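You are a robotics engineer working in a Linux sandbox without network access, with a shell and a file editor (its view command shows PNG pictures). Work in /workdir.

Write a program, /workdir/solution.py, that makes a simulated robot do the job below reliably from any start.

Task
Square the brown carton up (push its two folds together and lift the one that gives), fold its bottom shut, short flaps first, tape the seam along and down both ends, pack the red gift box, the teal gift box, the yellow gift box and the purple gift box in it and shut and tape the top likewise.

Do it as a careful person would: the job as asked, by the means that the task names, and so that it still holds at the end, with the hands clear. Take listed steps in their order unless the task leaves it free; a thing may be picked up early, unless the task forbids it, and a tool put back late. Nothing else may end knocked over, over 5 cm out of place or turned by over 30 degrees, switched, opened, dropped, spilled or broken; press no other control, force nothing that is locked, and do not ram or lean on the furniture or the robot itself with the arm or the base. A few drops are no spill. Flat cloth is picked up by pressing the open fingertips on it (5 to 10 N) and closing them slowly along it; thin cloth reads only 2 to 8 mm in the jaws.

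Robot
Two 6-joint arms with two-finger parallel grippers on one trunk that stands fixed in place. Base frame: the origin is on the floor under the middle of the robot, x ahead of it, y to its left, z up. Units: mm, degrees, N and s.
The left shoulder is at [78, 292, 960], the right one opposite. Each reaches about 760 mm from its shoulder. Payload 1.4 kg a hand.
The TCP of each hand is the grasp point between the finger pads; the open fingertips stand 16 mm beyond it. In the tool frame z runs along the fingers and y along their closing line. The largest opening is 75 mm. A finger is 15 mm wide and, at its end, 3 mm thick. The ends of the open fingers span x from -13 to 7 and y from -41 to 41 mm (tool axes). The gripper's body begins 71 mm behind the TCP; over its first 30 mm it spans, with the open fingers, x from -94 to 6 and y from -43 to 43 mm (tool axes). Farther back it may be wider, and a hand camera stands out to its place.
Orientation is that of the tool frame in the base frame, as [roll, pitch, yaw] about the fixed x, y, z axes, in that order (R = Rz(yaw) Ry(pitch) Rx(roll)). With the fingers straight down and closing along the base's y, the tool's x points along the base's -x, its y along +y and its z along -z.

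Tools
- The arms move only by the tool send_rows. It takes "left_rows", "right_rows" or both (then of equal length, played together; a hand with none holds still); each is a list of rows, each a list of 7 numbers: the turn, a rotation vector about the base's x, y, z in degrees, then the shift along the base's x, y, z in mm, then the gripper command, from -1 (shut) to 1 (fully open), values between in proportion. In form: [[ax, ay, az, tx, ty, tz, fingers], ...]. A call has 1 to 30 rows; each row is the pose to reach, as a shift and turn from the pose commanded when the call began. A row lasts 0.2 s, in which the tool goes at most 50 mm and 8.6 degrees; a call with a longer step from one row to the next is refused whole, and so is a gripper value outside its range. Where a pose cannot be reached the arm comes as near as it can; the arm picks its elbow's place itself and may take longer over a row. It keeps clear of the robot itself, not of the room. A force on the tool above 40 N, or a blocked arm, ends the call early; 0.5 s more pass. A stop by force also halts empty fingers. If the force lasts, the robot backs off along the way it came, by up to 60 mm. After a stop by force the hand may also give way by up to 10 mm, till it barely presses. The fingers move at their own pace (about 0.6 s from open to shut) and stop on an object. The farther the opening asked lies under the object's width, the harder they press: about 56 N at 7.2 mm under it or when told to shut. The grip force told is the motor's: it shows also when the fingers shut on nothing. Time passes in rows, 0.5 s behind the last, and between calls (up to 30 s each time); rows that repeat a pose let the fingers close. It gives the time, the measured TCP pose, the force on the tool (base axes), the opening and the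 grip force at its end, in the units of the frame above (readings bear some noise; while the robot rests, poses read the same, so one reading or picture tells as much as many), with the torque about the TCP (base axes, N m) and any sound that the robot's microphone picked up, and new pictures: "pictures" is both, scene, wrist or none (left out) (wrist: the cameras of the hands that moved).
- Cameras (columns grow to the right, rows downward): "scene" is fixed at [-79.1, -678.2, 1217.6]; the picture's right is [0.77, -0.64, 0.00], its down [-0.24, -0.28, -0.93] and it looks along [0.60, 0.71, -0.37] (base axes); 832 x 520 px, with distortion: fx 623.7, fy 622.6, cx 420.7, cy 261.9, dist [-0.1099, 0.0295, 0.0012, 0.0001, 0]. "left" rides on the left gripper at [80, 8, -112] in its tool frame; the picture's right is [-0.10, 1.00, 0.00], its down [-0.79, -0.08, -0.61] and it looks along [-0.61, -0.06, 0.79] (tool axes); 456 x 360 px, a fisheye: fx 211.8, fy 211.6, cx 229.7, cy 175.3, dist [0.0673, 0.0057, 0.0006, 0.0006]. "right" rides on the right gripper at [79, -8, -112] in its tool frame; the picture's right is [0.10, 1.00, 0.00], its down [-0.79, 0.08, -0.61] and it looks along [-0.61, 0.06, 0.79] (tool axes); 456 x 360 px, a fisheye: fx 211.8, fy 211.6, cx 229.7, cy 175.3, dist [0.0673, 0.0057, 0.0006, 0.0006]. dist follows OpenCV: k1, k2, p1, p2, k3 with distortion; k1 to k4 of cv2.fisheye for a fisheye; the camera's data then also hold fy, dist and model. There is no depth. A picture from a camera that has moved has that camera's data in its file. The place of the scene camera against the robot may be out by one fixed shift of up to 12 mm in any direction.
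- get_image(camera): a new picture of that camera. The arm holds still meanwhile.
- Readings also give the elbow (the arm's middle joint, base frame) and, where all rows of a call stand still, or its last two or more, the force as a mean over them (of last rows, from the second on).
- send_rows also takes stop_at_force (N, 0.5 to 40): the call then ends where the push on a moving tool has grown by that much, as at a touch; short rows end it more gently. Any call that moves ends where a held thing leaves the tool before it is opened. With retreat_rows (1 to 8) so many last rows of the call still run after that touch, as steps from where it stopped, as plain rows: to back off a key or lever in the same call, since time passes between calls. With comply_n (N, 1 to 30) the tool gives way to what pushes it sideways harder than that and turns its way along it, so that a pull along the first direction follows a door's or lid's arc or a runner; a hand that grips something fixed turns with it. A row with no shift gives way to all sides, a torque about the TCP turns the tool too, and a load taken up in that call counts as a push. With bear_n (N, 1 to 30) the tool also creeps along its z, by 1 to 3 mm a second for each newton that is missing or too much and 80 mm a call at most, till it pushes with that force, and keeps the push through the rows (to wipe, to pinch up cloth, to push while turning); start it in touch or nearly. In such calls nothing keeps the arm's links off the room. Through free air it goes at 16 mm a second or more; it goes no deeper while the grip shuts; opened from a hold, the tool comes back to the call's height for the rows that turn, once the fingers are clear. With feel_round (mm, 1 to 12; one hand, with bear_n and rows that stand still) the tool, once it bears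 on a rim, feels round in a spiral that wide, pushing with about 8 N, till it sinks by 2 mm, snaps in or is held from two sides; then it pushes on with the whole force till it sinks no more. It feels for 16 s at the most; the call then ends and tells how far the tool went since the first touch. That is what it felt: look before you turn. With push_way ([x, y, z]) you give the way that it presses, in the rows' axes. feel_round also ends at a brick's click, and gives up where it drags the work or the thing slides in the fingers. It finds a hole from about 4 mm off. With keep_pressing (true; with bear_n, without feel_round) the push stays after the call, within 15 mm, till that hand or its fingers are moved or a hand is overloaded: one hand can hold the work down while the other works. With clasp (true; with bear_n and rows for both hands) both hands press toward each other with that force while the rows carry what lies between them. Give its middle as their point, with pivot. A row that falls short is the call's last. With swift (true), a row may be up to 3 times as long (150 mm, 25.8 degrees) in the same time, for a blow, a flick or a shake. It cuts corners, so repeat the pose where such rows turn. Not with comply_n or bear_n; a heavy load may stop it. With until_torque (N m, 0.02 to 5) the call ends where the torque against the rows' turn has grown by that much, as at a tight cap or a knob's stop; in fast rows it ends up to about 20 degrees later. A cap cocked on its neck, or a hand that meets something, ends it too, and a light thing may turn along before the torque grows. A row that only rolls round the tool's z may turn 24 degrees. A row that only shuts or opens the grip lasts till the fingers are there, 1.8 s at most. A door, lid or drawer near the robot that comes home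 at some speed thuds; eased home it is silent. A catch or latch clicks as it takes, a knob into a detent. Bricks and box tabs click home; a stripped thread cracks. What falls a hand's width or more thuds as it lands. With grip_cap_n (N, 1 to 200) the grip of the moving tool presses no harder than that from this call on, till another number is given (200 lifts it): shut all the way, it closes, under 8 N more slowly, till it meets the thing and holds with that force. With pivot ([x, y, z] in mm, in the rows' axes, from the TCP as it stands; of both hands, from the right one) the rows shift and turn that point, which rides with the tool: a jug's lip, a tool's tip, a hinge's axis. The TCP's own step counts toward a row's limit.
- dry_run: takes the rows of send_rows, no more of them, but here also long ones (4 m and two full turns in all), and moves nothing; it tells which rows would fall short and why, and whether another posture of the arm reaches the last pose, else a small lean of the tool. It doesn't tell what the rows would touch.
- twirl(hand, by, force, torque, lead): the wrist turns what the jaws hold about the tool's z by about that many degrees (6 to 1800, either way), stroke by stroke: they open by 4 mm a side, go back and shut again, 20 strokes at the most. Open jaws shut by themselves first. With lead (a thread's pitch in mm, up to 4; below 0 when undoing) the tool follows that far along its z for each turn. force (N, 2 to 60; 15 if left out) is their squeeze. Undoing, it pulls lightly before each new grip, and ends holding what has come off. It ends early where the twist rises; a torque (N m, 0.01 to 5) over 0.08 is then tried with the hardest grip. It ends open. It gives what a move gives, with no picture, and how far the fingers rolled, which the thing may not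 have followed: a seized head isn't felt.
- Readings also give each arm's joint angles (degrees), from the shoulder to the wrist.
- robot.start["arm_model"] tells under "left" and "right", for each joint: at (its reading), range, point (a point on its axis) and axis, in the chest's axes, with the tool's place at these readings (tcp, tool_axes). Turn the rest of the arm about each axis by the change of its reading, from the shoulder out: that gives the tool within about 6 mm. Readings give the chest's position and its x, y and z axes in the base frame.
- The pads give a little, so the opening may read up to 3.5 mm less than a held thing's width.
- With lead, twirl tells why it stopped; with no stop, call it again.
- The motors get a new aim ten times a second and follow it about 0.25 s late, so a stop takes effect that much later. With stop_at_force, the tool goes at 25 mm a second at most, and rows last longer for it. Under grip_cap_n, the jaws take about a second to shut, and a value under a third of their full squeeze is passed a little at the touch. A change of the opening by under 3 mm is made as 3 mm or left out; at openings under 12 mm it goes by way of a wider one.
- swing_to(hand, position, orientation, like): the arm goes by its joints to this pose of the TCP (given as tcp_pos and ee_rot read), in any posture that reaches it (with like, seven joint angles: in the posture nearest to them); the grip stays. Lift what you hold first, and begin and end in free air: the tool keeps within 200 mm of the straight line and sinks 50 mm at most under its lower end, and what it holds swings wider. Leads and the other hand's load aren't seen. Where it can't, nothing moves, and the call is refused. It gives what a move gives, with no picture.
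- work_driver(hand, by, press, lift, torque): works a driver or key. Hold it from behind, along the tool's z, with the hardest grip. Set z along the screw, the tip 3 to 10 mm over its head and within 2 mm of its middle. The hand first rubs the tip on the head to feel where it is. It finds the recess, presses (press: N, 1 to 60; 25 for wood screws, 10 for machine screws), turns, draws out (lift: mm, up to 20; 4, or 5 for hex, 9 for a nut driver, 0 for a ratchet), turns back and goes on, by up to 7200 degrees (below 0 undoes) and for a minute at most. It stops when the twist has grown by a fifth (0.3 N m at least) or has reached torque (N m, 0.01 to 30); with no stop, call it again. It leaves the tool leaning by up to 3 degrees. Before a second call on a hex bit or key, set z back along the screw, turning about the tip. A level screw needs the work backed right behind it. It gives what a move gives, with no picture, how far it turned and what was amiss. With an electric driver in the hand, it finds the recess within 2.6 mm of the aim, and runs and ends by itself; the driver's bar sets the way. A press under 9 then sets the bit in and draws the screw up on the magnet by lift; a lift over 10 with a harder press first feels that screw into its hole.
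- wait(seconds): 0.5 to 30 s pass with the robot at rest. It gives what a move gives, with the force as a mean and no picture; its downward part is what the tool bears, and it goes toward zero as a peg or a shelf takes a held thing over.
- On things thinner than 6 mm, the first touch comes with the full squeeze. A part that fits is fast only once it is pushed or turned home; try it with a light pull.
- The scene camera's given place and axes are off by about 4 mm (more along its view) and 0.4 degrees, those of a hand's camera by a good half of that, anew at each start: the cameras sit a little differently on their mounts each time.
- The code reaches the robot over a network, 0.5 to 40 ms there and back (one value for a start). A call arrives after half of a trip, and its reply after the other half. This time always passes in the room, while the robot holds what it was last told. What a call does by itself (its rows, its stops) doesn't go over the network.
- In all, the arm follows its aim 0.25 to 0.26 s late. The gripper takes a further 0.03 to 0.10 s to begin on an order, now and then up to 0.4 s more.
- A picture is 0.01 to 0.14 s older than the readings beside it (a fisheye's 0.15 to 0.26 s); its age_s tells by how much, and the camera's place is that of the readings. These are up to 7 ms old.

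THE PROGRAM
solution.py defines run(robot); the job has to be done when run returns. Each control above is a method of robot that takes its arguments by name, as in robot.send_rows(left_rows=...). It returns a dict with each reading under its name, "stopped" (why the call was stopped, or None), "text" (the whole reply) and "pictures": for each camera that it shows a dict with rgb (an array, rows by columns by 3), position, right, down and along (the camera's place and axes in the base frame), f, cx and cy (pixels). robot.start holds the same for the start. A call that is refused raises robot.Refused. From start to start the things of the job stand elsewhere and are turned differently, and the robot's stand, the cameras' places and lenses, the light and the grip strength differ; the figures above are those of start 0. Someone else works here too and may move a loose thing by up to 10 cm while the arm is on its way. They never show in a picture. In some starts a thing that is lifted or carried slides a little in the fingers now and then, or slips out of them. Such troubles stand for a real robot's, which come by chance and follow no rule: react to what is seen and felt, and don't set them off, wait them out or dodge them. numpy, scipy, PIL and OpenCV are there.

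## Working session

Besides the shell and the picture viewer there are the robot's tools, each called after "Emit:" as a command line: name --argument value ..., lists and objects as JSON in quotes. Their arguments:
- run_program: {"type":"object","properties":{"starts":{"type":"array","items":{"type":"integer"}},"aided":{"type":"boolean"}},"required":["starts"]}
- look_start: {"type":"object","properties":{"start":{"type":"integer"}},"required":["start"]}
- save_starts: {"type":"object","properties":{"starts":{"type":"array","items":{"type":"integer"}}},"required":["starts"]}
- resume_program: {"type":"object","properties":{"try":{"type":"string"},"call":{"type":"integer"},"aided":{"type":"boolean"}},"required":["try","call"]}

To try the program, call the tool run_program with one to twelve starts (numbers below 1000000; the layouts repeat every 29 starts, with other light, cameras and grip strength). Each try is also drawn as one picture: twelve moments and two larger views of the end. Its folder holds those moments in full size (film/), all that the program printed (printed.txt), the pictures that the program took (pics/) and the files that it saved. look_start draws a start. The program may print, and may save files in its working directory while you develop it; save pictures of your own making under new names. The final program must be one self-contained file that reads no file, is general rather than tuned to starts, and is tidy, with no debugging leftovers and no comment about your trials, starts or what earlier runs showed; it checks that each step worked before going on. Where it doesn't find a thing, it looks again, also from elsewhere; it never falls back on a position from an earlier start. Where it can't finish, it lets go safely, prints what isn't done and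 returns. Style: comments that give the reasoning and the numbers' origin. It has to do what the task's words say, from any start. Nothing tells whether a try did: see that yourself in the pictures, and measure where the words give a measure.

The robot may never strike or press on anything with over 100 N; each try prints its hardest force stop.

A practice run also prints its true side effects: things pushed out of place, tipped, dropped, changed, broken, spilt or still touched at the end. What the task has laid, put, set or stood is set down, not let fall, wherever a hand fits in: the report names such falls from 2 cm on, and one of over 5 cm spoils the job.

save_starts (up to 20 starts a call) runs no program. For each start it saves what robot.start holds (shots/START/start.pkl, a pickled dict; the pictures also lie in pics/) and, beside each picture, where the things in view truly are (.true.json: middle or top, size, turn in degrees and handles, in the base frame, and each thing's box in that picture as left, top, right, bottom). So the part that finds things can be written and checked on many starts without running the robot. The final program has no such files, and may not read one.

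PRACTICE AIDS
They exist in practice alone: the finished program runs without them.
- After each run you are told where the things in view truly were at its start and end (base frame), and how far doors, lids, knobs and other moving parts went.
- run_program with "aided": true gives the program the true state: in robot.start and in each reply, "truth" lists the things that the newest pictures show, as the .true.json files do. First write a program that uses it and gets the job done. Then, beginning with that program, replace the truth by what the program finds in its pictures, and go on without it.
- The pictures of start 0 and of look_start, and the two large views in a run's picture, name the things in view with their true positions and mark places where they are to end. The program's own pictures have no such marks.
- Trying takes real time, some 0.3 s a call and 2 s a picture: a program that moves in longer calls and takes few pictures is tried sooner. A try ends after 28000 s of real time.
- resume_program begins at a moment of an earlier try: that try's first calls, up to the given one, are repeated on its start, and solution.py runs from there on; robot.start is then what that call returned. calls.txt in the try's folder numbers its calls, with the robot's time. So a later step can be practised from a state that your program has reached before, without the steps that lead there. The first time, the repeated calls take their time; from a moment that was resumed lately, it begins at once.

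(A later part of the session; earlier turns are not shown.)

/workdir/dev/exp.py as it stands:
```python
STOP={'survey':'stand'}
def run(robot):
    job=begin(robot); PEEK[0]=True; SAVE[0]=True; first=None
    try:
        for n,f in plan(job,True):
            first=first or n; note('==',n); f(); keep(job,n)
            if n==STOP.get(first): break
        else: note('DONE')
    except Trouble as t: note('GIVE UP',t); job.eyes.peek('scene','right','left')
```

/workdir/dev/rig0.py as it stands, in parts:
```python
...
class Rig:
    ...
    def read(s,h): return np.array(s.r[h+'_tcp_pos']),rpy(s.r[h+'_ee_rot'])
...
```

```bash
cd /workdir; cat src/e_eyes.py; cat dev/harness.py; cat dev/build.py
```

```text
# ---------------------------------------------------------------- finding the things

PARK = {"left": Way(np.array([250, 230, 990.0]), DOWN, 75), "right": Way(np.array([250, -110, 990.0]), DOWN, 75)}
ASIDE = {"left": Way(np.array([240, 335, 985.0]), DOWN), "right": Way(np.array([250, -360, 990.0]), DOWN)}

# Postures from which the hand's camera sees the middle of the table. They lie as far apart in
# every joint as can be, so that the pictures tell the joints' offsets apart.
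SURVEY = {"left": [(59, -18, 124, 50, 118, -30), (23, 27, 87, 29, 85, -105), (21, 37, 56, 79, 84, -107), (62, 71, 29, 71, 160, -98),
                   (63, 29, 107, -8, 109, 108), (8, 25, 124, -25, 32, 104), (-6, 62, 51, 77, 15, 70), (-8, -6, 129, 34, 25, 82)],
          "right": [(-10, -12, 110, 70, 85, -20), (-34, -11, 114, 64, 69, -109), (-23, 39, 64, 76, 72, -80), (45, 42, 84, 36, 159, -99),
                    (65, 35, 72, 79, 135, -95), (51, -15, 129, 44, 115, 105), (14, 25, 102, 41, 52, 97), (-32, 44, 95, 23, 10, 104)]}
UNSEEN = [Block((700, 0, TABLE), np.eye(3), (1000, 3000, 200)), Block((800, -130, 860), np.eye(3), (330, 700, 260))]  # before the first look
BOARDS = {"gift": (200, 200), "tape": (329, 159)}


# The shapes as pictures show them: the dark rims of flat things are lost in their shadows, and a gift's edges are rounded.

def flat_shape(x, y, yaw):
    return Carton.lying(x, y, yaw, FLAT).faces()


def gift_shape(x, y, yaw, z, tipped):
    return gift_blocks(Place(np.array([x, y, z]), yaw, tipped), GIFT - 1.4)


def gun_shape(x, y, yaw, z, _):
    """The gun's red parts: the hub's disc, as six crossed strips, and the handle."""
    origin, axes = gun_frame(Place(np.array([x, y, z]), yaw))
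    hub = [Block(origin + axes @ (ROLL + [0, 1.5, 24.5]), axes @ yawed(a), (75.5, 20.2, 1)) for a in range(0, 180, 30)]
    return hub + [Block(origin + axes @ [-229, 32, -2], axes, (126, 19, 30))]


def loose_thing(name, place):
    """A gift or the gun, to be fitted."""
    shape, colour = (gun_shape, "red") if name == "gun" else (gift_shape, name)
    return Thing(shape, colour, (*place.foot[:2], place.yaw, place.foot[2], place.tipped), (15, 15, 10, 0, 0))


def place_of(thing):
    x, y, yaw, z, tipped = thing.pose.value
    return Place(np.array([x, y, z]), yaw, tipped)


def card_shape(x, y, yaw):
    """The card with the instructions: an A3 sheet that leans back."""
    axes = yawed(yaw) @ about(1, 30)
    return [Block(np.array([x, y, TABLE + 5]) + axes[:, 2] * 148.5, axes, (3, 420, 297))]


def board_shape(name):
    return lambda x, y, yaw: [Block((x, y, ON_BOARD - 0.75), yawed(yaw), (*BOARDS[name], 1.5))]


def board_block(name, x, y, yaw):
    return Block((x, y, TABLE + 4), yawed(yaw), (*BOARDS[name], 8))


def facing(views, x, y, span, count=4):
    """The pictures that show this part of the table best."""
    spots = np.array([(x + a * span[0], y + b * span[1], TABLE + 40) for a in np.linspace(-1, 1, 7) for b in np.linspace(-1, 1, 7)])
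    return sorted(views, key=lambda v: -(sample(v.usable, v.project(spots)) * v.lens["f"] ** 0.5 / norm(spots - v.position)).sum())[:count]


def locate(views, thing, tries, others=(), free=()):
    """Seeks a thing in ever wider (span, turns, step) until it is found."""
    start = thing.pose.value.copy()
    for span, turns, step in tries:
        thing.pose = Guess(start, thing.pose.spread)
        search(facing(views, *start[:2], span), thing, span, turns, step)
        refine(facing(views, *thing.pose.value[:2], (50, 50), 5), [thing], [thing.pose, *free], others)
        note('  locate', thing.colour, thing.pose.value, round(100 * thing.fit), thing.seen)  # DEV
        if thing.found():
            return True
    return False


class Eyes:
    """Knows where the things are."""

    def __init__(self, robot, arms):
        self.robot, self.arms = robot, arms
        pictures = robot.start["pictures"]
        self.cameras = {h: Camera(pictures[h], arms[h], TOLD[h].forward(arms.reading(h))) for h in SIDE}
        self.cameras["scene"] = Camera(pictures["scene"])
        self.places = {}  # of the gun and the gifts, while they are on the table
        self.missing = set()  # those of them that have been dropped, or were not where they should be
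        self.boards, self.card, self.edge = {}, [], None

    def blocks(self, but_for=None):
        loose = [(gun_blocks if name == "gun" else gift_blocks)(place) for name, place in self.places.items() if name != but_for]
        return sum(loose, [*self.boards.values(), *self.card])

    def take(self, name):
        arms, camera = self.arms, self.cameras[name]
        picture, joints = self.robot.get_image(camera=name)["pictures"][name], None
        if camera.arm:  # the picture's own pose is newer than the last readings
            position, axes = told_pose(picture)
            R = axes @ camera.axes.T
            joints = arms.joints(name) - arms[name].offset.value + TOLD[name].inverse(position - R @ camera.position, R)[0] - arms.reading(name)
        taken(self, name, picture, joints)  # DEV
        return View(camera, picture, joints, np.vstack([arms.body(h) for h in SIDE]) + [0, 0, 0, 3])

    def tour(self, blocks):
        """Pictures from those of the survey's postures that the blocks leave free; the first and the last are the fixed camera's."""
        arms = self.arms
        arms.travel(PARK, blocks)
        views = [self.take(name) for name in ("scene", "right", "left")]
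        for h in SIDE:
            for q in np.array(SURVEY[h], float):
                if clearance(arms.body(h, q, 75), blocks) > 10:
                    arms.travel({h: Way(*arms[h].forward(q), 75, point=ZERO), OTHER[h]: ASIDE[OTHER[h]]}, blocks)
                    views.append(self.take(h))
        arms.travel(PARK, blocks)
        return views + [self.take("scene")]

    def survey(self):
        """Calibrates arms and cameras on the flat carton, then finds everything else; returns the carton."""
        missing = ["flat carton"]
        for _ in range(3):
            views = self.tour(ROOM + UNSEEN)
            flat = Thing(flat_shape, "brown", (480, -110, -60))
            if not any(locate([v], flat, [((150, 170), range(-88, 90, 4), 10)], free=[v.camera.error]) for v in views[:3]):
                continue
            after = Thing(flat_shape, "brown", flat.pose.value)
            refine(views[-1:], [after], [after.pose])
            if after.found() and norm(after.pose.value - flat.pose.value) < 4 or not after.sought:  # nobody has moved it meanwhile
                missing = self.study(views[:-1], flat)
                if not missing:
                    return Carton.lying(*flat.pose.value, FLAT)
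        raise Trouble("not to be seen: " + ", ".join(missing))

    def study(self, views, flat):
        """Returns the names of the things that it doesn't find."""
        calibration = [g for camera in self.cameras.values() for g in camera.guesses()] + [v.stray for v in views]
        for doubt in 1, 0.3:
            for view in views[1:]:
                align(view, [flat], doubt)
            refine(views, [flat], [flat.pose, *calibration], reaches=(8, 6, 4))

        # Each search starts on the side of the table where the thing is laid out, and then widens.
        things = {name: loose_thing(name, Place(np.array([500, 150, ON_BOARD]), 0)) for name in GIFTS}
        things["gun"] = loose_thing("gun", Place(np.array([580, -480, ON_BOARD]), 0))
        for name in GIFTS:
            locate(views, things[name], [((200, 180), range(0, 90, 18), 7), ((260, 600), range(0, 90, 18), 7)])
        locate(views, things["gun"], [((180, 150), range(-24, 25, 6), 8), ((260, 300), range(-180, 180, 8), 8)])
        if not all(t.found() for t in things.values()):
            return [name for name, t in things.items() if not t.found()]
        x, y, yaw = things["gun"].pose.value[:3]
        things["tape"] = Thing(board_shape("tape"), "brown", (x - 36 * cosd(yaw), y - 36 * sind(yaw), yaw))
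        things["gift"] = Thing(board_shape("gift"), "brown", (*np.mean([things[name].pose.value[:2] for name in GIFTS], 0), 0))
        things["card"] = Thing(card_shape, "white", (780, -130, 0))
        gun = gun_blocks(place_of(things["gun"]))
        tall = gun + [b for name in GIFTS for b in things[name].blocks()]
        locate(views, things["tape"], [((40, 40), range(-12, 13, 4), 8), ((130, 130), range(-32, 33, 4), 8)], tall)
        locate(views, things["gift"], [((60, 60), range(0, 90, 5), 8), ((160, 160), range(0, 90, 5), 8)], tall)
        locate(views, things["card"], [((170, 240), range(-24, 25, 4), 12)], tall)

        sharp = [flat] + [things[name] for name in (*GIFTS, *BOARDS)]
        refine(views, sharp, [t.pose for t in sharp] + calibration, gun, (5, 3, 3))
        refine(views, [things["gun"]], [things["gun"].pose], reaches=(4, 3))
        self.places = {name: place_of(things[name]) for name in (*GIFTS, "gun")}
        self.boards = {name: board_block(name, *things[name].pose.value) for name in BOARDS}
        self.card = things["card"].blocks()
        self.edge = self.table_edge(views, flat)
        report(self, views, flat, things)  # DEV
        return []

    def table_edge(self, views, flat):
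        """The front edge runs along y, where the table's grey ends most sharply."""
        x, y = np.meshgrid(np.arange(520, 180, -4.0), np.arange(-700, 380, 8.0), indexing="ij")
        spots = np.stack([x, y, np.full_like(x, TABLE)], -1)
        bare = clearance(dots(spots)[:, :, None], self.blocks() + flat.blocks()) > 12
        weights = [sample(v.usable, v.project(spots)) * bare for v in views]
        grey = sum(w * sample(v.colour("grey"), v.project(spots)) for v, w in zip(views, weights)).sum(1) / (sum(weights).sum(1) + 1e-6)
        return x[np.convolve(grey, [-1] * 4 + [1] * 4, "valid").argmax() + 4, 0] + 2

    def ground(self, place):
        """The place at the height of what is under it."""
        x, y, _ = place.foot
        return place._replace(foot=np.array([x, y, ON_BOARD if clearance(np.array([(x, y, TABLE + 4, 0)]), self.boards.values()) < 0 else TABLE]))

    def carton_thing(self, box, spread):
        return Thing(lambda *pose: box.posed(*pose).faces(), "brown", box.pose(), spread)

    def find_carton(self, views, guesses):
        """The guess that fits best, put where the pictures show it; the first guess is the likeliest."""
        best = (0, None)
        for attempt in ((28, 28), range(-9, 10, 3), 7), ((150, 150), range(-88, 90, 6), 10):
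            for k, guess in enumerate(guesses):
                thing = self.carton_thing(guess, (15, 15, 8, *guess.looseness()))
                locate(views, thing, [attempt], self.blocks(), [v.stray for v in views])
                best = max(best, (thing.fit * (thing.seen > 40) - 0.04 * (k > 0), guess.posed(*thing.pose.value)), key=lambda b: b[0])
            if best[0] > 0.7:
                break
        seen(self, best, views)  # DEV
        return best[1] if best[0] > 0.5 else None

    def find_loose(self, views, name, box):
        """Whether a gift or the gun is in its place or is found near it. What is hidden is taken to be there still."""
        place, others = self.places[name], box.blocks() + self.blocks(name)
        thing = loose_thing(name, place)
        refine(views, [thing], [thing.pose], others, (4, 3))
        note('check', name, thing.pose.value - thing.pose.mean, round(100 * thing.fit), thing.seen)  # DEV
        if name not in self.missing and (thing.found() or thing.sought < 25):
            return True
        things = [loose_thing(name, place._replace(tipped=tipped)) for tipped in ((0,) if name == "gun" else (0, 90))]
        for thing, turns in zip(things, (range(-90, 91, 6) if name == "gun" else range(-45, 45, 15), range(-90, 90, 15))):
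            if locate(views, thing, [((150, 150), turns, 6)], others):
                thing.pose.value[3] = thing.pose.mean[3] = self.ground(place_of(thing)).foot[2]
                refine(views, [thing], [thing.pose], others, (6, 3))
        best = max(things, key=lambda t: t.found() * (t.fit - 0.1 * (t is not things[0])))
        note('FOUND', name, best.pose.value, round(100 * best.fit), best.seen)  # DEV
        if best.found():
            self.places[name] = place_of(best)
            self.missing.discard(name)
        return best.found()

    def look(self, guesses):
        """Finds the carton and sees to the other things, from where the hands are or else from all round."""
        self.views = [self.take(name) for name in ("scene", "right", "left")]
        box = self.find_carton(self.views, guesses)
        if box and all([self.find_loose(self.views, name, box) for name in self.places]):
            return box
        views = self.tour(ROOM + UNSEEN + self.blocks() + [b for guess in ([box] if box else guesses) for b in guess.blocks()])
        box = box or self.find_carton(views, guesses)
        if not box:
            raise Trouble("the carton is not to be seen")
        for name in self.places:
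            if not self.find_loose(views, name, box) and name in self.missing:
                raise Trouble(f"not to be seen: {name}")
        return box

    def close_look(self, h, name, box):
        """The place of a gift or the gun as the hand over it sees it."""
        thing = loose_thing(name, self.places[name])
        refine([self.take(h)], [thing], [thing.pose], box.blocks() + self.blocks(name))
        note('close', name, thing.pose.value - thing.pose.mean, round(100 * thing.fit), thing.seen, thing.sought)  # DEV
        draw(f'close{CALL[0]}.png', 1, 1.5)  # DEV
        if thing.sought > 15:
            if thing.fit < 0.4 or norm(thing.pose.value - thing.pose.mean) > 18:
                self.missing.add(name)
                raise Trouble(f"not where it was: {name}")
            self.places[name] = place_of(thing)
        return self.places[name]

    def sight(self, hands, box):
        """A close look at the carton, which corrects these hands' places against it."""
        views = [self.take(h) for h in hands]
        for view in views:
            view.stray.spread[:] = np.repeat([0.25, 3.5], 3)
        thing = self.carton_thing(box, (0, 0, 0.5, *np.divide(box.looseness(), 4)))
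        refine(views, [thing], [thing.pose] + [v.stray for v in views], self.blocks(), (8, 5, 3))
        note('sight', *[v.stray.value[3:] for v in views], round(100 * thing.fit), thing.seen)  # DEV
        draw(f'sight{CALL[0]}.png', len(views), 1.5)  # DEV
        if thing.sought > 30 and thing.fit < 0.5:
            raise Trouble("the carton is not where it was")
        for h, view in zip(hands, views):
            self.arms.nudge[h] = view.stray.value[3:]

    def sees_inside(self, h, name, box):
        """Whether this hand's camera sees the gift's colour through the carton's opening."""
        view = self.take(h)
        uv = view.project(np.array([box.point(u, n, -12) for u in range(-105, 106, 6) for n in range(-72, 73, 6)]))
        area = 36 * (sample(view.colour(name), uv) * sample(view.usable, uv)).sum()
        note('inside', name, area)  # DEV
        return area > 200

    def bare_spots(self, box):
        """How many spots on the seam and the end walls the last look shows without tape, which is more orange than the card beside it."""
        bare = 0
        for u, a, normal in [(u, 6, Z) for u in range(-96, 97, 32)] + [(s * 113.5, -22, s * box.U) for s in (-1, 1)]:
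            spots = np.array([[box.point(u, n, a) for n in across] for across in ((-10, 10), (-50, 50))])
            excess = []
            for view in self.views:
                uv = view.project(spots)
                if unit(view.position - spots[0, 0]) @ normal > 0.25 and sample(view.usable, uv).min() > 0.9:
                    seam, beside = sample(view.chroma, uv).mean(1)
                    excess.append(seam / beside)
            note('tape', u, a, excess)  # DEV
            bare += max(excess, default=2) < 1.15
        return bare
# ================================================================ DEV HARNESS
import pickle,sys
np.set_printoptions(precision=1,suppress=True,linewidth=220)
_out=None; CALL=[0]; JOB=[None]
I=lambda v:'('+','.join(str(int(round(x))) for x in v)+')'
def _f(a):
    if isinstance(a,(float,np.floating)): return f'{a:.1f}'
    if isinstance(a,(tuple,list)) and not hasattr(a,'_fields'): return '['+' '.join(x if isinstance(x,str) else f'{x:.2f}'.rstrip('0').rstrip('.') if isinstance(x,float) else _f(x) for x in a)+']'
    return str(a)
def note(*a):
    global _out
    if _out is None: _out=open('say.txt','w')
    print(*map(_f,a),file=_out,flush=True)
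TRUTH={}; LAST=[]
def _truth(r):
    for t in r.get('truth',[]): TRUTH[t['name']]=dict(t,call=CALL[0])
def lagtxt(s,h):
    (p,R),(q,S)=TOLD[h].forward(s.sent[h]),TOLD[h].forward(s.reading(h)); a=norm(rotvec(R@S.T))
    return f' L{norm(p-q):.0f}/{a:.0f}' if a>11 or norm(p-q)>60 else ''
def _log(s):
    CALL[0]+=1; r=s.reply; b=JOB[0].box if JOB[0] else None; _truth(r)
    if not hasattr(s,'_last'): s._last={}
    out=[]
    for h in SIDE:
        w=s.way[h]
        if s._last.get(h) is w and norm(s._last[h+'p']-s.at(h))<2: continue
        s._last[h]=w; s._last[h+'p']=s.at(h); L=(lambda v:v@b.axes) if b else (lambda v:v)
        out.append(f"{h[0]}{I(b.local(s.at(h)) if b else s.at(h))} e{I(L(s.at(h)-w.at))} F{I(L(s.push(h)))} o{s.width(h):.0f}"+lagtxt(s,h))
    note(CALL[0],f"{r['clock']:.0f}s",*out,r['stopped'] or '',r.get('heard',''))
Arms.log=_log
def state(r):
    T={t['name']:t for t in r.get('truth',[])}; out=[]
    for n,t in T.items():
        if 'now' in t and (abs(t['now'])>1.5) and not any(k in n for k in('back wall','left wall')): out.append(''.join(w[0] for w in n.split()[2:]).upper()+f"={t['now']:.0f}")
    if 'brown carton left wall' in T and 'brown carton right wall' in T:
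        a,b=[np.array(T[f'brown carton {s} wall']['centre']) for s in('left','right')]; out.append(I((a+b)/2)+f'y{heading(b-a):.0f}')
    if 'brown carton' in T: out.append(f"t{T['brown carton']['tilt']}")
    b=JOB[0].box if JOB[0] else None
    for n,t in T.items():
        if 'gift box' in n and b is not None and abs(b.local(np.array(t['centre']))[:2]/[115,80]).max()<1: out.append(n[0]+I(b.local(np.array(t['centre'])))+f"{wrap(t['yaw']-b.yaw,90):.0f}/{t['tilt']:.0f}")
    note('     ',*sorted(out))
class Spy:
    "counts calls and notes the truth"
    def __init__(s,r): s.r=r; s.start=r.start; s.Refused=r.Refused; _truth(r.start)
    def __getattr__(s,k): return getattr(s.r,k)
    def get_image(s,camera): r=s.r.get_image(camera=camera); CALL[0]+=1; _truth(r); s.last=r; return r
PEEK=[False]
def _peek(s,*cams):
    if FAKE or not PEEK[0]: return
    for c in cams or ('scene',): r=s.robot.get_image(camera=c)
    state(r)
Eyes.peek=_peek
def taken(e,name,picture,joints):
    if FAKE or not SAVE[0]: return
    pickle.dump((name,picture,joints,np.vstack([e.arms.body(h) for h in SIDE])+[0,0,0,3],dict(TRUTH),enc(JOB[0].box),enc({k:v for k,v in e.__dict__.items() if k not in('robot','arms','cameras','views')})),open(f'take{CALL[0]}.pkl','wb'))
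SAVE=[True]
def seen(e,best,views):
    b=best[1]; draw(f'look{CALL[0]}.png',3,1.2,things=[e.carton_thing(b,(0,)*8)] if b else None); T={n[13:]:t for n,t in TRUTH.items() if n.startswith('brown carton') and t['call']>CALL[0]-3}
    note('LOOK',round(100*best[0]),b and np.array(b.pose()),b and ('up' if b.upright else 'lying'))
    if b and 'left wall' in T and 'right wall' in T:
        p,q=[np.array(T[f'{k} wall']['centre']) for k in('left','right')]; note('   err',b.centre-(p+q)/2,wrap(b.yaw-heading(q-p),180),'corner',T['right wall']['now'],*[''.join(w[0] for w in n.split()).upper()+f"={t['now']:.0f}" for n,t in T.items() if 'flap' in n and abs(t['now'])>1.5])
def enc(v):
    if isinstance(v,Arm): return ('@arm',v.hand)
    if hasattr(v,'_fields'): return ('@',type(v).__name__,[enc(x) for x in v])
    if type(v) is tuple: return ('@t',[enc(x) for x in v])
    if isinstance(v,dict): return {k:enc(x) for k,x in v.items()}
    if isinstance(v,list): return [enc(x) for x in v]
    if type(v).__module__==enc.__module__ and hasattr(v,'__dict__'): return ('@',type(v).__name__,enc(v.__dict__))
    return v
def dec(v,arms=None):
    if isinstance(v,tuple) and v and isinstance(v[0],str) and v[0]=='@t': return tuple(dec(x,arms) for x in v[1])
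    if isinstance(v,tuple) and v and isinstance(v[0],str) and v[0]=='@arm': return arms[v[1]]
    if isinstance(v,tuple) and v and isinstance(v[0],str) and v[0]=='@':
        c=globals()[v[1]]
        if isinstance(v[2],list): return c(*[dec(x,arms) for x in v[2]])
        o=c.__new__(c); o.__dict__.update(dec(v[2],arms))
        if c is Block: o.__init__(o.centre,o.axes,2*o.half)
        return o
    if isinstance(v,dict): return {k:dec(x,arms) for k,x in v.items()}
    if isinstance(v,list): return [dec(x,arms) for x in v]
    return v
def _key(r): return np.array([r['clock'],*r['right_tcp_pos'],*r['left_tcp_pos']])
def keep(job,tag=''):
    if FAKE: return
    job.arms.wait(.5); note('=== KEPT',tag,'at call',CALL[0])
    a={k:v for k,v in job.arms.__dict__.items() if k not in('robot','reply','_last','model')}; e={k:v for k,v in job.eyes.__dict__.items() if k not in('robot','arms','views')}
    j={k:v for k,v in job.__dict__.items() if k not in('arms','eyes')}; m={h:(job.arms[h].offset.value,job.arms[h].mounting.value) for h in SIDE}
    for f in ('/workdir/dev/st/'+'_'.join(map(str,_key(job.arms.reply))),'state.pkl'): pickle.dump((enc(a),enc(e),enc(j),CALL[0],TRUTH,m),open(f,'wb'))
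def load_state(job,f):
    a,e,j,CALL[0],T,m=pickle.load(open(f,'rb')); job.arms.__dict__.update(dec(a)); job.eyes.__dict__.update(dec(e,job.arms)); job.__dict__.update(dec(j)); TRUTH.update(T); JOB[0]=job
    for h in SIDE: job.arms[h].offset.value[:],job.arms[h].mounting.value[:]=m[h]
def begin(robot):
    "a Job, at the start or at a kept moment"
    spy=Spy(robot)
    if robot.start['clock']<1: JOB[0]=Job(spy); return JOB[0]
    spy.start=dict(robot.start,pictures=pickle.load(open('/workdir/shots/0/start.pkl','rb'))['pictures']); job=Job(spy)
    me=_key(job.arms.reply); d,f=min((abs(np.array(f.split('_'),float)-me).max(),f) for f in os.listdir('/workdir/dev/st'))
    assert d<2,'no state'
    load_state(job,'/workdir/dev/st/'+f); return job
FAKE=False
def why(arm,stops,R,point,opening,cost):
    note('why',arm.hand,float(cost),R.T[[0,2]].round(2).tolist())
    for k,s in enumerate(stops):
        q,m=arm.inverse(s.at-s.turn@R@point,s.turn@R); b=arm.body(q,opening); c=[clearance(b[TIPS:],[x]) for x in s.blocks]+[60]
        note('  ',k,I(s.at),I(q),f'm{m:.0f}',f'c{min(c):.0f}@{np.argmin(c)}',f'n{clearance(b[FINGERS:],s.near):.0f}')
WHY=[False]

def draw(name='/workdir/dev/z.png',cols=4,k=1,V=None,things=None):
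    if FAKE: return
    V,things,edges=V or LAST[0],things or LAST[1],LAST[2]; ims=[]
    for v in V:
        im=cv2.resize(np.clip(v.image*165*(.6+.4*v.usable[...,None]),0,255).astype(np.uint8),None,fx=k,fy=k,interpolation=cv2.INTER_CUBIC)
        for t in things:
            b=t.blocks(); i,l,_,_=outline(v,b,[x for u in things if u is not t for x in u.blocks()])
            if len(i):
                for u in v.project(placed(b,i,l)): cv2.circle(im,tuple(((u+.5)*k-.5).round().astype(int)),1,(255,0,255),-1)
        for e in edges:
            if e.view is v:
                for u in e.found: cv2.circle(im,tuple(((u+.5)*k-.5).round().astype(int)),1,(0,255,0),-1)
        ims.append(cv2.resize(im,(int(456*k),int(360*k)),interpolation=cv2.INTER_AREA))
    while len(ims)%cols: ims.append(ims[0]*0)
    cv2.imwrite(name.replace('.png','.jpg') if name[0]!='/' else name,np.vstack([np.hstack(ims[j:j+cols]) for j in range(0,len(ims),cols)])[...,::-1])
def top_view(V,z=TABLE,s=2.,what=None):
    x,y=np.meshgrid(np.arange(950,200,-s),np.arange(480,-800,-s),indexing='ij'); P=np.stack([x,y,0*x+z],-1); A=[]
    for v in V:
        uv=v.project(P); im=sample(v.image if what is None else v.colour(what),uv).reshape(x.shape+(-1,)); im[sample(v.usable,uv)<.5]=np.nan; A.append(im)
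    return np.nan_to_num(np.nanmedian(A,0))

def flat_truth(T):
    C={n[13:]:np.array(t['centre'],float) for n,t in T.items() if n.startswith('brown carton ') and 'centre' in t and 'inside' not in n}
    f=Carton.lying(0,0,0,FLAT).panels(); key={'left':(SHORT,-1),'right':(SHORT,1),'back':(LONG,1),'front':(LONG,-1)}
    A=[];B=[]
    for n,c in C.items():
        w=n.split(); A.append(f[(0 if w[1]=='wall' else 1 if w[1]=='bottom' else -1,*key[w[0]])].centre); B.append(c)
    A,B=np.array(A),np.array(B); return least_squares(lambda p:((A@yawed(p[2]).T+[p[0],p[1],0])-B)[:,:2].ravel(),[450,-100,-80]).x
def report(eyes,views,flat,things):
    for h in SIDE: note(h,eyes.arms[h].offset.value,eyes.arms[h].mounting.value,eyes.cameras[h].error.value)
    note('scene',eyes.cameras['scene'].error.value,'edge',eyes.edge,'strays',[int(norm(v.stray.value*[7,7,7,1,1,1])) for v in views])
    note('fits',int(100*flat.fit),{n:int(100*t.fit) for n,t in things.items()},'card',things['card'].pose.value)
    if 'brown carton' in TRUTH:
        out=['flat',flat.pose.value-flat_truth(TRUTH)]
        for n,t in things.items():
            T=TRUTH.get({'gun':'red tape gun','gift':'gift board','tape':'tape board'}.get(n,n+' gift box'))
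            if T: p=T['centre']+(n=='gun')*yawed(T['yaw'])@[36.5,7.5,0]; out+=[n,np.r_[t.pose.value[:2]-p[:2],wrap(t.pose.value[2]-T['yaw'],90)]]
        note(*out)


SHORTS={'open the':'open','stand it on its end':'stand','square':'square','move it':'back',"fold the bottom's s":'short',"fold the bottom's l":'long','tape the b':'tape','tip':'tip','stand it on its b':'up',
 'pack the r':'pack0','pack the t':'pack1','pack the y':'pack2','pack the p':'pack3',"fold the top's s":'top',"fold the top's l":'toplong','tape the t':'tape2','put the':'home'}
def plan(job,catch=False):
    def survey(): job.box=job.eyes.survey()
    if job.box is None: yield 'survey',survey
    tries=Counter()
    while steps:=job.to_do():
        what,how=steps[0]; n=next(v for k,v in SHORTS.items() if what.startswith(k)); tries[n]+=1
        if n=='open' and job.box.corner>4.5: n='open2'
        def f():
            if tries[n]>(5 if catch else 3): raise Trouble('too many tries')
            if catch: return job.attempt(how)
            job.maybe=[]; how(); job.look()
        yield n,f
"build.py [final|dev] : concatenates src/*.py (and dev/harness.py + dev/exp.py) into solution.py"
import sys,glob,re
mode=sys.argv[1] if len(sys.argv)>1 else 'dev'
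src='\n\n'.join(open(f).read() for f in sorted(glob.glob('/workdir/src/[a-z]_*.py')))
if mode=='final':
    src='\n'.join(l for l in src.split('\n') if not l.rstrip().endswith('# DEV'))
    open('/workdir/solution.py','w').write(src)
else:
    open('/workdir/dev/lib.py','w').write("import os\nos.environ['OMP_NUM_THREADS']=os.environ['OPENBLAS_NUM_THREADS']='1'\n"+src+'\n\n'+open('/workdir/dev/harness.py').read())
    open('/workdir/solution.py','w').write(open('/workdir/dev/lib.py').read()+'\n\n'+open('/workdir/dev/exp.py').read())
```

```bash
cd /workdir; cat src/d_vision.py; cat dev/all.py; cat dev/t.sh
```

```text
# ---------------------------------------------------------------- pictures

# Colours, with the grey table as white: ranges of the hue (degrees in the plane of log R/G and
# log B/G), of the distance from grey in that plane, and of the brightness over the table's.
COLOURS = {"brown": ((-72, -42), (0.26, 1.5), (0.1, 3)), "flat": ((-62, -46), (0.3, 0.8), (0.4, 1.08)),
           "wood": ((-80, -58), (0.2, 0.7), (0.6, 3)), "tape": ((-70, -52), (0.85, 2), (0.2, 3)),
           "red": ((-32, 8), (0.4, 9), (0.1, 3)), "teal": ((155, 205), (0.5, 9), (0.1, 3)),
           "yellow": ((-92, -72), (0.95, 9), (0.2, 3)), "purple": ((32, 80), (0.5, 9), (0.1, 3)),
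           "white": ((-200, 300), (-1, 0.14), (1.13, 3)), "grey": ((-200, 300), (-1, 0.11), (0.55, 1.2))}


def within(value, low, high, soft):
    return np.clip(np.minimum(value - low, high - value) / soft + 0.5, 0, 1)


def sample(image, uv):
    """The image at pixel places (..., 2); 0 outside it."""
    values = cv2.remap(image, uv.reshape(len(uv), -1, 2).astype(np.float32), None, cv2.INTER_LINEAR)
    return values.reshape(uv.shape[:-1] + image.shape[2:])


def to_pixels(lens, P):
    """Pixel places of points in the camera's frame."""
    k, r = lens["dist"], np.hypot(P[..., 0], P[..., 1]) + 1e-9
    if lens["model"] == "fisheye":
        t = np.minimum(np.arctan2(r, P[..., 2]), 1.7)
        t2 = t * t
        xy = P[..., :2] * (t * (1 + t2 * (k[0] + t2 * (k[1] + t2 * (k[2] + t2 * k[3])))) / r)[..., None]
    else:
        depth = np.maximum(P[..., 2], r / 1.5)  # the polynomial holds only inside the picture
        x, y, r2 = P[..., 0] / depth, P[..., 1] / depth, (r / depth) ** 2
        grow = 1 + r2 * (k[0] + r2 * (k[1] + r2 * k[4])) + 2 * (k[2] * y + k[3] * x)
        xy = np.stack([x * grow + k[3] * r2, y * grow + k[2] * r2], -1)
    return xy * [lens["f"], lens["fy"]] + [lens["cx"], lens["cy"]]


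def coarse_rays(lens):
    """The ray of every fourth pixel."""
    rows, columns = lens["rgb"].shape[:2]
    uv = np.stack(np.meshgrid(np.arange(1.5, columns, 4), np.arange(1.5, rows, 4)), -1)
    w = np.zeros_like(uv)
    for _ in range(12):  # w: the ray's direction round the axis, times its angle from it
        t = norm(w)[..., None]
        rays = np.concatenate([w * np.sinc(t / np.pi), np.cos(t)], -1)
        w += 0.7 * (uv - to_pixels(lens, rays)) / lens["f"]
    return rays


def told_pose(picture):
    axes = np.array([picture["right"], picture["down"], picture["along"]]).T
    return np.array(picture["position"], float), Rotation.from_matrix(axes).as_matrix()


TABLE_SPOTS = np.array([(x, y, TABLE) for x in range(450, 800, 12) for y in range(-600, 380, 12)])


class Camera:
    """A camera that is fixed, or rides on an arm. `error` is its turn and shift on its mount."""

    def __init__(self, picture, arm=None, tool=(ZERO, np.eye(3))):
        position, axes = told_pose(picture)
        self.position, self.axes = (position - tool[0]) @ tool[1], tool[1].T @ axes
        self.arm, self.rays, self.table = arm, coarse_rays(picture), None
        self.error = Guess(np.zeros(6), np.repeat([0.25, 2] if arm else [0.4, 6], 3))

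    def guesses(self):
        return [self.error] + ([self.arm.mounting, self.arm.offset] if self.arm else [])


class View:
    """A picture, and where its camera truly was.

    `joints` are the arm's angles without their offsets, and `balls` the robot's body. `stray` is
    the turn and shift of the hand that the arm's model leaves unexplained."""

    def __init__(self, camera, picture, joints, balls):
        self.camera, self.lens, self.joints, self.colours = camera, picture, joints, {}
        self.stray = Guess(np.zeros(6), np.repeat([0.2, 1.5] if camera.arm else [0, 0], 3))
        self.aim()
        self.mask(balls)
        self.balance()

    def aim(self):
        camera, stray, error = self.camera, self.stray.value, self.camera.error.value
        p, R = camera.arm.forward(self.joints + camera.arm.offset.value) if camera.arm else (ZERO, np.eye(3))
        self.tcp, R = p + stray[3:], turn(stray[:3]) @ R
        self.position, self.axes = self.tcp + R @ (camera.position + error[3:]), R @ camera.axes @ turn(error[:3])

    def slopes(self, guess):
        """The camera's turn (radians) and shift per unit of each of the guess's numbers."""
        position, axes, rows = self.position, self.axes, []
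        for step in 0.1 * np.eye(len(guess.value)):
            guess.value += step
            self.aim()
            guess.value -= step
            rows.append(np.r_[np.radians(rotvec(self.axes @ axes.T)), self.position - position] / 0.1)
        self.aim()
        return np.array(rows)

    def project(self, P):
        return to_pixels(self.lens, (P - self.position) @ self.axes)

    def mask(self, balls):
        """Marks as usable what the robot doesn't hide."""
        rays, offsets = self.camera.rays, (balls[:, :3] - self.position) @ self.axes
        apart = norm(offsets) > balls[:, 3] + 12  # all but the camera's own
        offsets, radii = offsets[apart], balls[apart, 3]
        hidden = (rays @ unit(offsets).T > np.sqrt(1 - (radii / norm(offsets)) ** 2)).any(-1) | (rays[..., 2] < cosd(60))
        free = cv2.erode((~hidden).astype(np.float32), np.ones((3, 3)))
        self.usable = cv2.resize(free, self.lens["rgb"].shape[1::-1])

    def balance(self):
        """Takes out the colour cast, which a camera's first picture of the table shows."""
        image = cv2.GaussianBlur(self.lens["rgb"].astype(np.float32), (0, 0), 0.7)
        if self.camera.table is None:
            uv = self.project(TABLE_SPOTS)
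            seen = sample(image, uv)
            pale = (sample(self.usable, uv) > 0.5) & (np.ptp(seen, axis=1) < 0.3 * seen.mean(1)) & (seen.mean(1) > 60)
            self.camera.table = np.median(seen[pale] if pale.sum() > 30 else image.reshape(-1, 3), 0)
        self.image = image / self.camera.table
        red, green, blue = np.log(np.moveaxis(self.image, -1, 0) + 0.05)
        self.hue = wrap(np.degrees(np.arctan2(blue - green, red - green)) - 60) + 60
        self.chroma, self.brightness = np.hypot(red - green, blue - green), self.image.mean(-1)

    def colour(self, name):
        """How well each pixel has this colour, from 0 to 1."""
        if name not in self.colours:
            hue, chroma, brightness = COLOURS[name]
            self.colours[name] = within(self.hue, *hue, 6) * within(self.chroma, *chroma, 0.08) * within(self.brightness, *brightness, 0.08)
        return self.colours[name]

    def contrast(self, name, inside, outside):
        """By how much the points inside have this colour more than those outside, summed over the last axis."""
        a, b = self.project(inside), self.project(outside)
        return ((sample(self.colour(name), a) - sample(self.colour(name), b)) * sample(self.usable, a) * sample(self.usable, b)).sum(-1)


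def hits(origin, rays, blocks):
    """How far each ray goes until it meets one of the blocks."""
    nearest = np.full(len(rays), np.inf)
    for block in blocks:
        start, step = (origin - block.centre) @ block.axes, 1 / (rays @ block.axes + 1e-12)
        middle, half = -start * step, block.half * np.abs(step)
        enter, leave = (middle - half).max(1), (middle + half).min(1)
        nearest = np.minimum(nearest, np.where((enter < leave) & (leave > 0), enter, np.inf))
    return nearest


def outline(view, blocks, others):
    """Points on the blocks' silhouette that the others leave in view: their block, place in it, and outward normal."""
    index, local, direction = [], [], []
    for k, block in enumerate(blocks):
        eye = (view.position - block.centre) @ block.axes
        for i, j, m in ((0, 1, 2), (1, 2, 0), (2, 0, 1)):
            count = int(min(block.half[i] / 4, 12 + block.half[i] / 20))
            for a, b in ((1, 1), (1, -1), (-1, 1), (-1, -1)):
                if count and (a * eye[j] > block.half[j]) != (b * eye[m] > block.half[m]):  # one face shows, the other doesn't
                    points = np.empty((count, 3))
                    points[:, i], points[:, j], points[:, m] = (2 * np.arange(count) + 1) / count - 1, a, b
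                    index += [k] * count
                    local.append(points)
                    direction += [block.axes[:, i]] * count
    index, local = np.array(index), np.vstack(local)
    rays = placed(blocks, index, local) - view.position
    normals = unit(np.cross(rays, direction))
    normals *= np.sign((normals * (placed(blocks, index, local) - placed(blocks, index, 0 * local))).sum(1))[:, None]
    pixel = normals / view.lens["f"]
    keep = np.ones(len(index), bool)
    for out in (0.3, 3):
        keep &= np.isinf(hits(view.position, unit(rays) + out * pixel, blocks))
    keep &= np.isfinite(hits(view.position, unit(rays) - 3 * pixel, blocks))
    for out in (-3, 3):
        keep &= hits(view.position, unit(rays) + out * pixel, others) > norm(rays) - 12
    return index[keep], local[keep], np.array(direction)[keep], normals[keep]


def placed(blocks, index, local):
    centres, axes = np.array([b.centre for b in blocks]), np.array([b.axes * b.half for b in blocks])
    return centres[index] + np.einsum("nij,nj->ni", axes[index], local)


Edges = namedtuple("Edges", "view thing index local found normal sought")


def find_edges(view, thing, blocks, others, reach):
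    """Seeks the thing's outline within `reach` pixels of where its blocks are."""
    index, local, direction, outward = outline(view, blocks, others)
    if not len(index):
        return None
    points = placed(blocks, index, local)
    uv = view.project(points)
    normal = unit(view.project(points + direction) - uv)[:, ::-1] * [1, -1]
    normal *= np.sign((normal * (view.project(points + outward) - uv)).sum(1))[:, None]
    steps = np.arange(-reach - 3, reach + 3.1, 0.5)
    line = uv[:, None] + normal[:, None] * steps[:, None]
    rgb, colour, usable = (sample(image, line) for image in (view.image, view.colour(thing.colour), view.usable))
    contrast = norm(rgb[:, 8:-4] - rgb[:, 4:-8]) / (0.4 + rgb[:, 6:-6].mean(-1))
    strength = contrast * np.maximum(colour[:, :-12], colour[:, 2:-10]) * (1 - 0.6 * colour[:, 12:]) * usable[:, :-12] * usable[:, 12:]
    rows, k = np.arange(len(uv)), (strength * np.exp(-0.5 * (steps[6:-6] / reach) ** 2))[:, 1:-1].argmax(1) + 1
    for _ in range(2):  # up to the contrast's own peak
        k = np.clip(k + np.argmax([contrast[rows, k + d] for d in (-1, 0, 1)], 0) - 1, 1, contrast.shape[1] - 2)
    before, peak, after = (contrast[rows, k + d] for d in (-1, 0, 1))
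    offset = steps[k + 6] + 0.25 * (after - before) / np.maximum(2 * peak - before - after, 1e-6)
    sought = usable[:, len(steps) // 2 - 5:len(steps) // 2 + 6].min(1) > 0.5
    good = sought & (strength[rows, k] > 0.04) & (peak >= np.maximum(before, after))
    return Edges(view, thing, index[good], local[good], (uv + normal * offset[:, None])[good], normal[good], sought.sum())


class Thing:
    """Something to be fitted to pictures: shape(*pose) gives its blocks; a pose starts with x, y and yaw."""

    def __init__(self, shape, colour, pose, spread=(15, 15, 10)):
        self.shape, self.colour, self.pose = shape, colour, Guess(pose, spread)
        self.sought = self.seen = self.fit = 0  # points of the outline in view, those found, and their share

    def blocks(self):
        return self.shape(*self.pose.value)

    def found(self):
        return self.fit > 0.4 and self.seen > 12


def rim(view, blocks, count=60):
    """At most so many points of the silhouette, and their outward normals."""
    index, local, _, normals = outline(view, blocks, ())
    some = np.unique(np.linspace(0, len(index), count, endpoint=False).astype(int))[:len(index)]
    return placed(blocks, index[some], local[some]), normals[some]


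def search(views, thing, span, turns, step):
    """Puts the thing where its colour ends best along its outline, within `span` (x, y) of where it is."""
    x, y, yaw, *rest = thing.pose.value
    shifts = np.array([(a, b, 0) for a in np.arange(-span[0], span[0] + 1, step) for b in np.arange(-span[1], span[1] + 1, step)], np.float32)
    scores = np.zeros((len(turns), len(shifts)))
    for score, by in zip(scores, turns):
        blocks = thing.shape(x, y, yaw + by, *rest)
        for view in views:
            points, normals = rim(view, blocks, 40)
            if len(points):
                score += view.contrast(thing.colour, *(shifts[:, None] + np.float32(points + side * step * normals) for side in (-0.8, 0.8)))
    i, j = np.unravel_index(scores.argmax(), scores.shape)
    thing.pose.value[:3] = thing.pose.mean[:3] = x + shifts[j, 0], y + shifts[j, 1], yaw + turns[i]
    note('search', thing.colour, thing.pose.value[:3], scores.max() / len(views))  # DEV


def align(view, things, doubt):
    """Finds, by random tries, the stray that makes a picture from an uncalibrated hand match the things."""
    rng, best = np.random.default_rng(0), np.zeros(6)
    rims = [(t.colour, *rim(view, t.blocks(), 100)) for t in things]
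    for depth, share in ((14, 1), (8, 0.4), (4, 0.2)):
        tries = best + rng.normal(0, doubt * share * np.repeat([3.5, 8], 3), (2000, 6))
        moved = lambda P: (P - view.tcp - tries[:, None, 3:]) @ turn(tries[:, :3]) + view.tcp
        score = sum(view.contrast(colour, moved(P - depth * n), moved(P + depth * n)) for colour, P, n in rims)
        best = tries[np.argmax(score - (tries ** 2 @ np.repeat([0.04, 0.01], 3)))]
    view.stray.value += best
    view.aim()


def refine(views, things, free, others=(), reaches=(10, 6, 3, 3)):
    """Fits the things' outlines to the pictures by changing the guesses in `free`, in robust Gauss-Newton steps."""
    ends = np.cumsum([0] + [len(g.value) for g in free])
    columns = {g: slice(a, b) for g, a, b in zip(free, ends, ends[1:])}
    spread = np.concatenate([[], *(g.spread for g in free)])

    def misses(e, P):
        return ((e.view.project(P) - e.found) * e.normal).sum(1)

    for reach in reaches:
        blocks = {t: t.blocks() for t in things}
        moved = {t: [t.shape(*(t.pose.value + step)) for step in 0.1 * np.eye(len(t.pose.value))] for t in things if t.pose in columns}
        edges, miss, slopes = [], [np.zeros(0)], [np.zeros((0, ends[-1]))]
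        for view in views:
            twists = {g: view.slopes(g) for g in (view.stray, *view.camera.guesses()) if g in columns}
            for t in things:
                e = find_edges(view, t, blocks[t], [*others, *(b for u in things if u is not t for b in blocks[u])], reach)
                if e is None:
                    continue
                P = placed(blocks[t], e.index, e.local)
                gradient = np.array([misses(e, P + a / 2) - misses(e, P - a / 2) for a in np.eye(3)]).T
                rows = np.zeros((len(P), ends[-1]))
                if t in moved:
                    rows[:, columns[t.pose]] = np.array([((placed(b, e.index, e.local) - P) * gradient).sum(1) for b in moved[t]]).T / 0.1
                for g, twist in twists.items():
                    rows[:, columns[g]] = -np.c_[np.cross(P - view.position, gradient), gradient] @ twist.T
                edges, miss, slopes = edges + [e], miss + [misses(e, P)], slopes + [rows * spread]
        miss, slopes, step = np.concatenate(miss), np.vstack(slopes), np.zeros(ends[-1])
        drift = np.concatenate([[], *(g.value - g.mean for g in free)]) / np.maximum(spread, 1e-9)
        for scale in np.geomspace(reach / 2, max(reach / 8, 0.6), 8):
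            # Neighbouring points err together, so each counts as if it were a pixel and a half off.
            weighted = slopes.T / (1 + ((miss + slopes @ step) / scale) ** 2) / 1.5 ** 2
            step = -np.linalg.solve(weighted @ slopes + np.eye(len(step)), weighted @ miss + drift)
        for g in free:
            g.value += (step * spread)[columns[g]]
        for view in views:
            view.aim()
    for t in things:
        mine, blocks = [e for e in edges if e.thing is t], t.blocks()
        t.seen = sum((np.abs(misses(e, placed(blocks, e.index, e.local))) < 1.5).sum() for e in mine)
        t.sought = sum(e.sought for e in mine)
        t.fit = t.seen / max(t.sought, 1)
    LAST[:] = views, things, edges, np.median(np.abs(miss + slopes @ step)) if len(miss) else 9  # DEV
"all.py layouts [v]: offline run of the whole plan"
import sys; sys.path.insert(0,'/workdir/dev')
from fake import *
def one(i,seed=0,verbose=False):
    job,r=make(i,seed,verbose=verbose); out=[]; t0=time.process_time()
    for name,f in plan(job):
        r.low={}
        if verbose: print('==',name)
        try: f()
        except Trouble as t: out.append(f'**{name}: {t}'); break
        bad={k:v for k,v in r.low.items() if v<{'m':2,'c':-99,'o':0,'b':0,'g':10}[k[0]] and not(k[0]=='b' and name in('short','long','top')) and not(name[:3] in('tap','pac','hom') and k[2:] in('0','3','4') and v>-14)}
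        if verbose: print('   ',r.low,round(r.t))
        if bad: out.append(name+':'+','.join(f'{k}{v}' for k,v in bad.items()))
    return f'{i} [{r.t:.0f}s cpu{time.process_time()-t0:.0f}] '+' '.join(out)
if __name__=='__main__':
    a=sys.argv[1]; L=range(29) if a=='all' else eval('['+a+']'); seed=int(os.environ.get('SEED',0))
    if len(sys.argv)>2: print(one(L[0],seed,True))
    else:
        from multiprocessing import Pool; from functools import partial
        with Pool(int(os.environ.get('N',2))) as p:
            for s in p.imap(partial(one,seed=seed),L): print(s,flush=True)
#!/bin/sh
# t.sh run start n [width]: tail of a log
grep -v "^search\|locate\|^check\|^travel\|^choose" /workdir/runs/$1_start$2/say.txt | sed 's/ [prty](-\?[0-9]*,-\?[0-9]*,-[0-9]*)-\?[0-9]\+\/[0-9]*//g; s/ [BFLR]BF=9[0-9]//g;s/ RW=9[0-2]//' | cut -c1-${4:-170} | tail -${3:-30}
```

```bash
cd /workdir; sed -i "s/^STOP=.*/STOP={}/" dev/exp.py; python3 dev/build.py; python3 -c "import ast;ast.parse(open('solution.py').read())"
```

```text
(no output)
```

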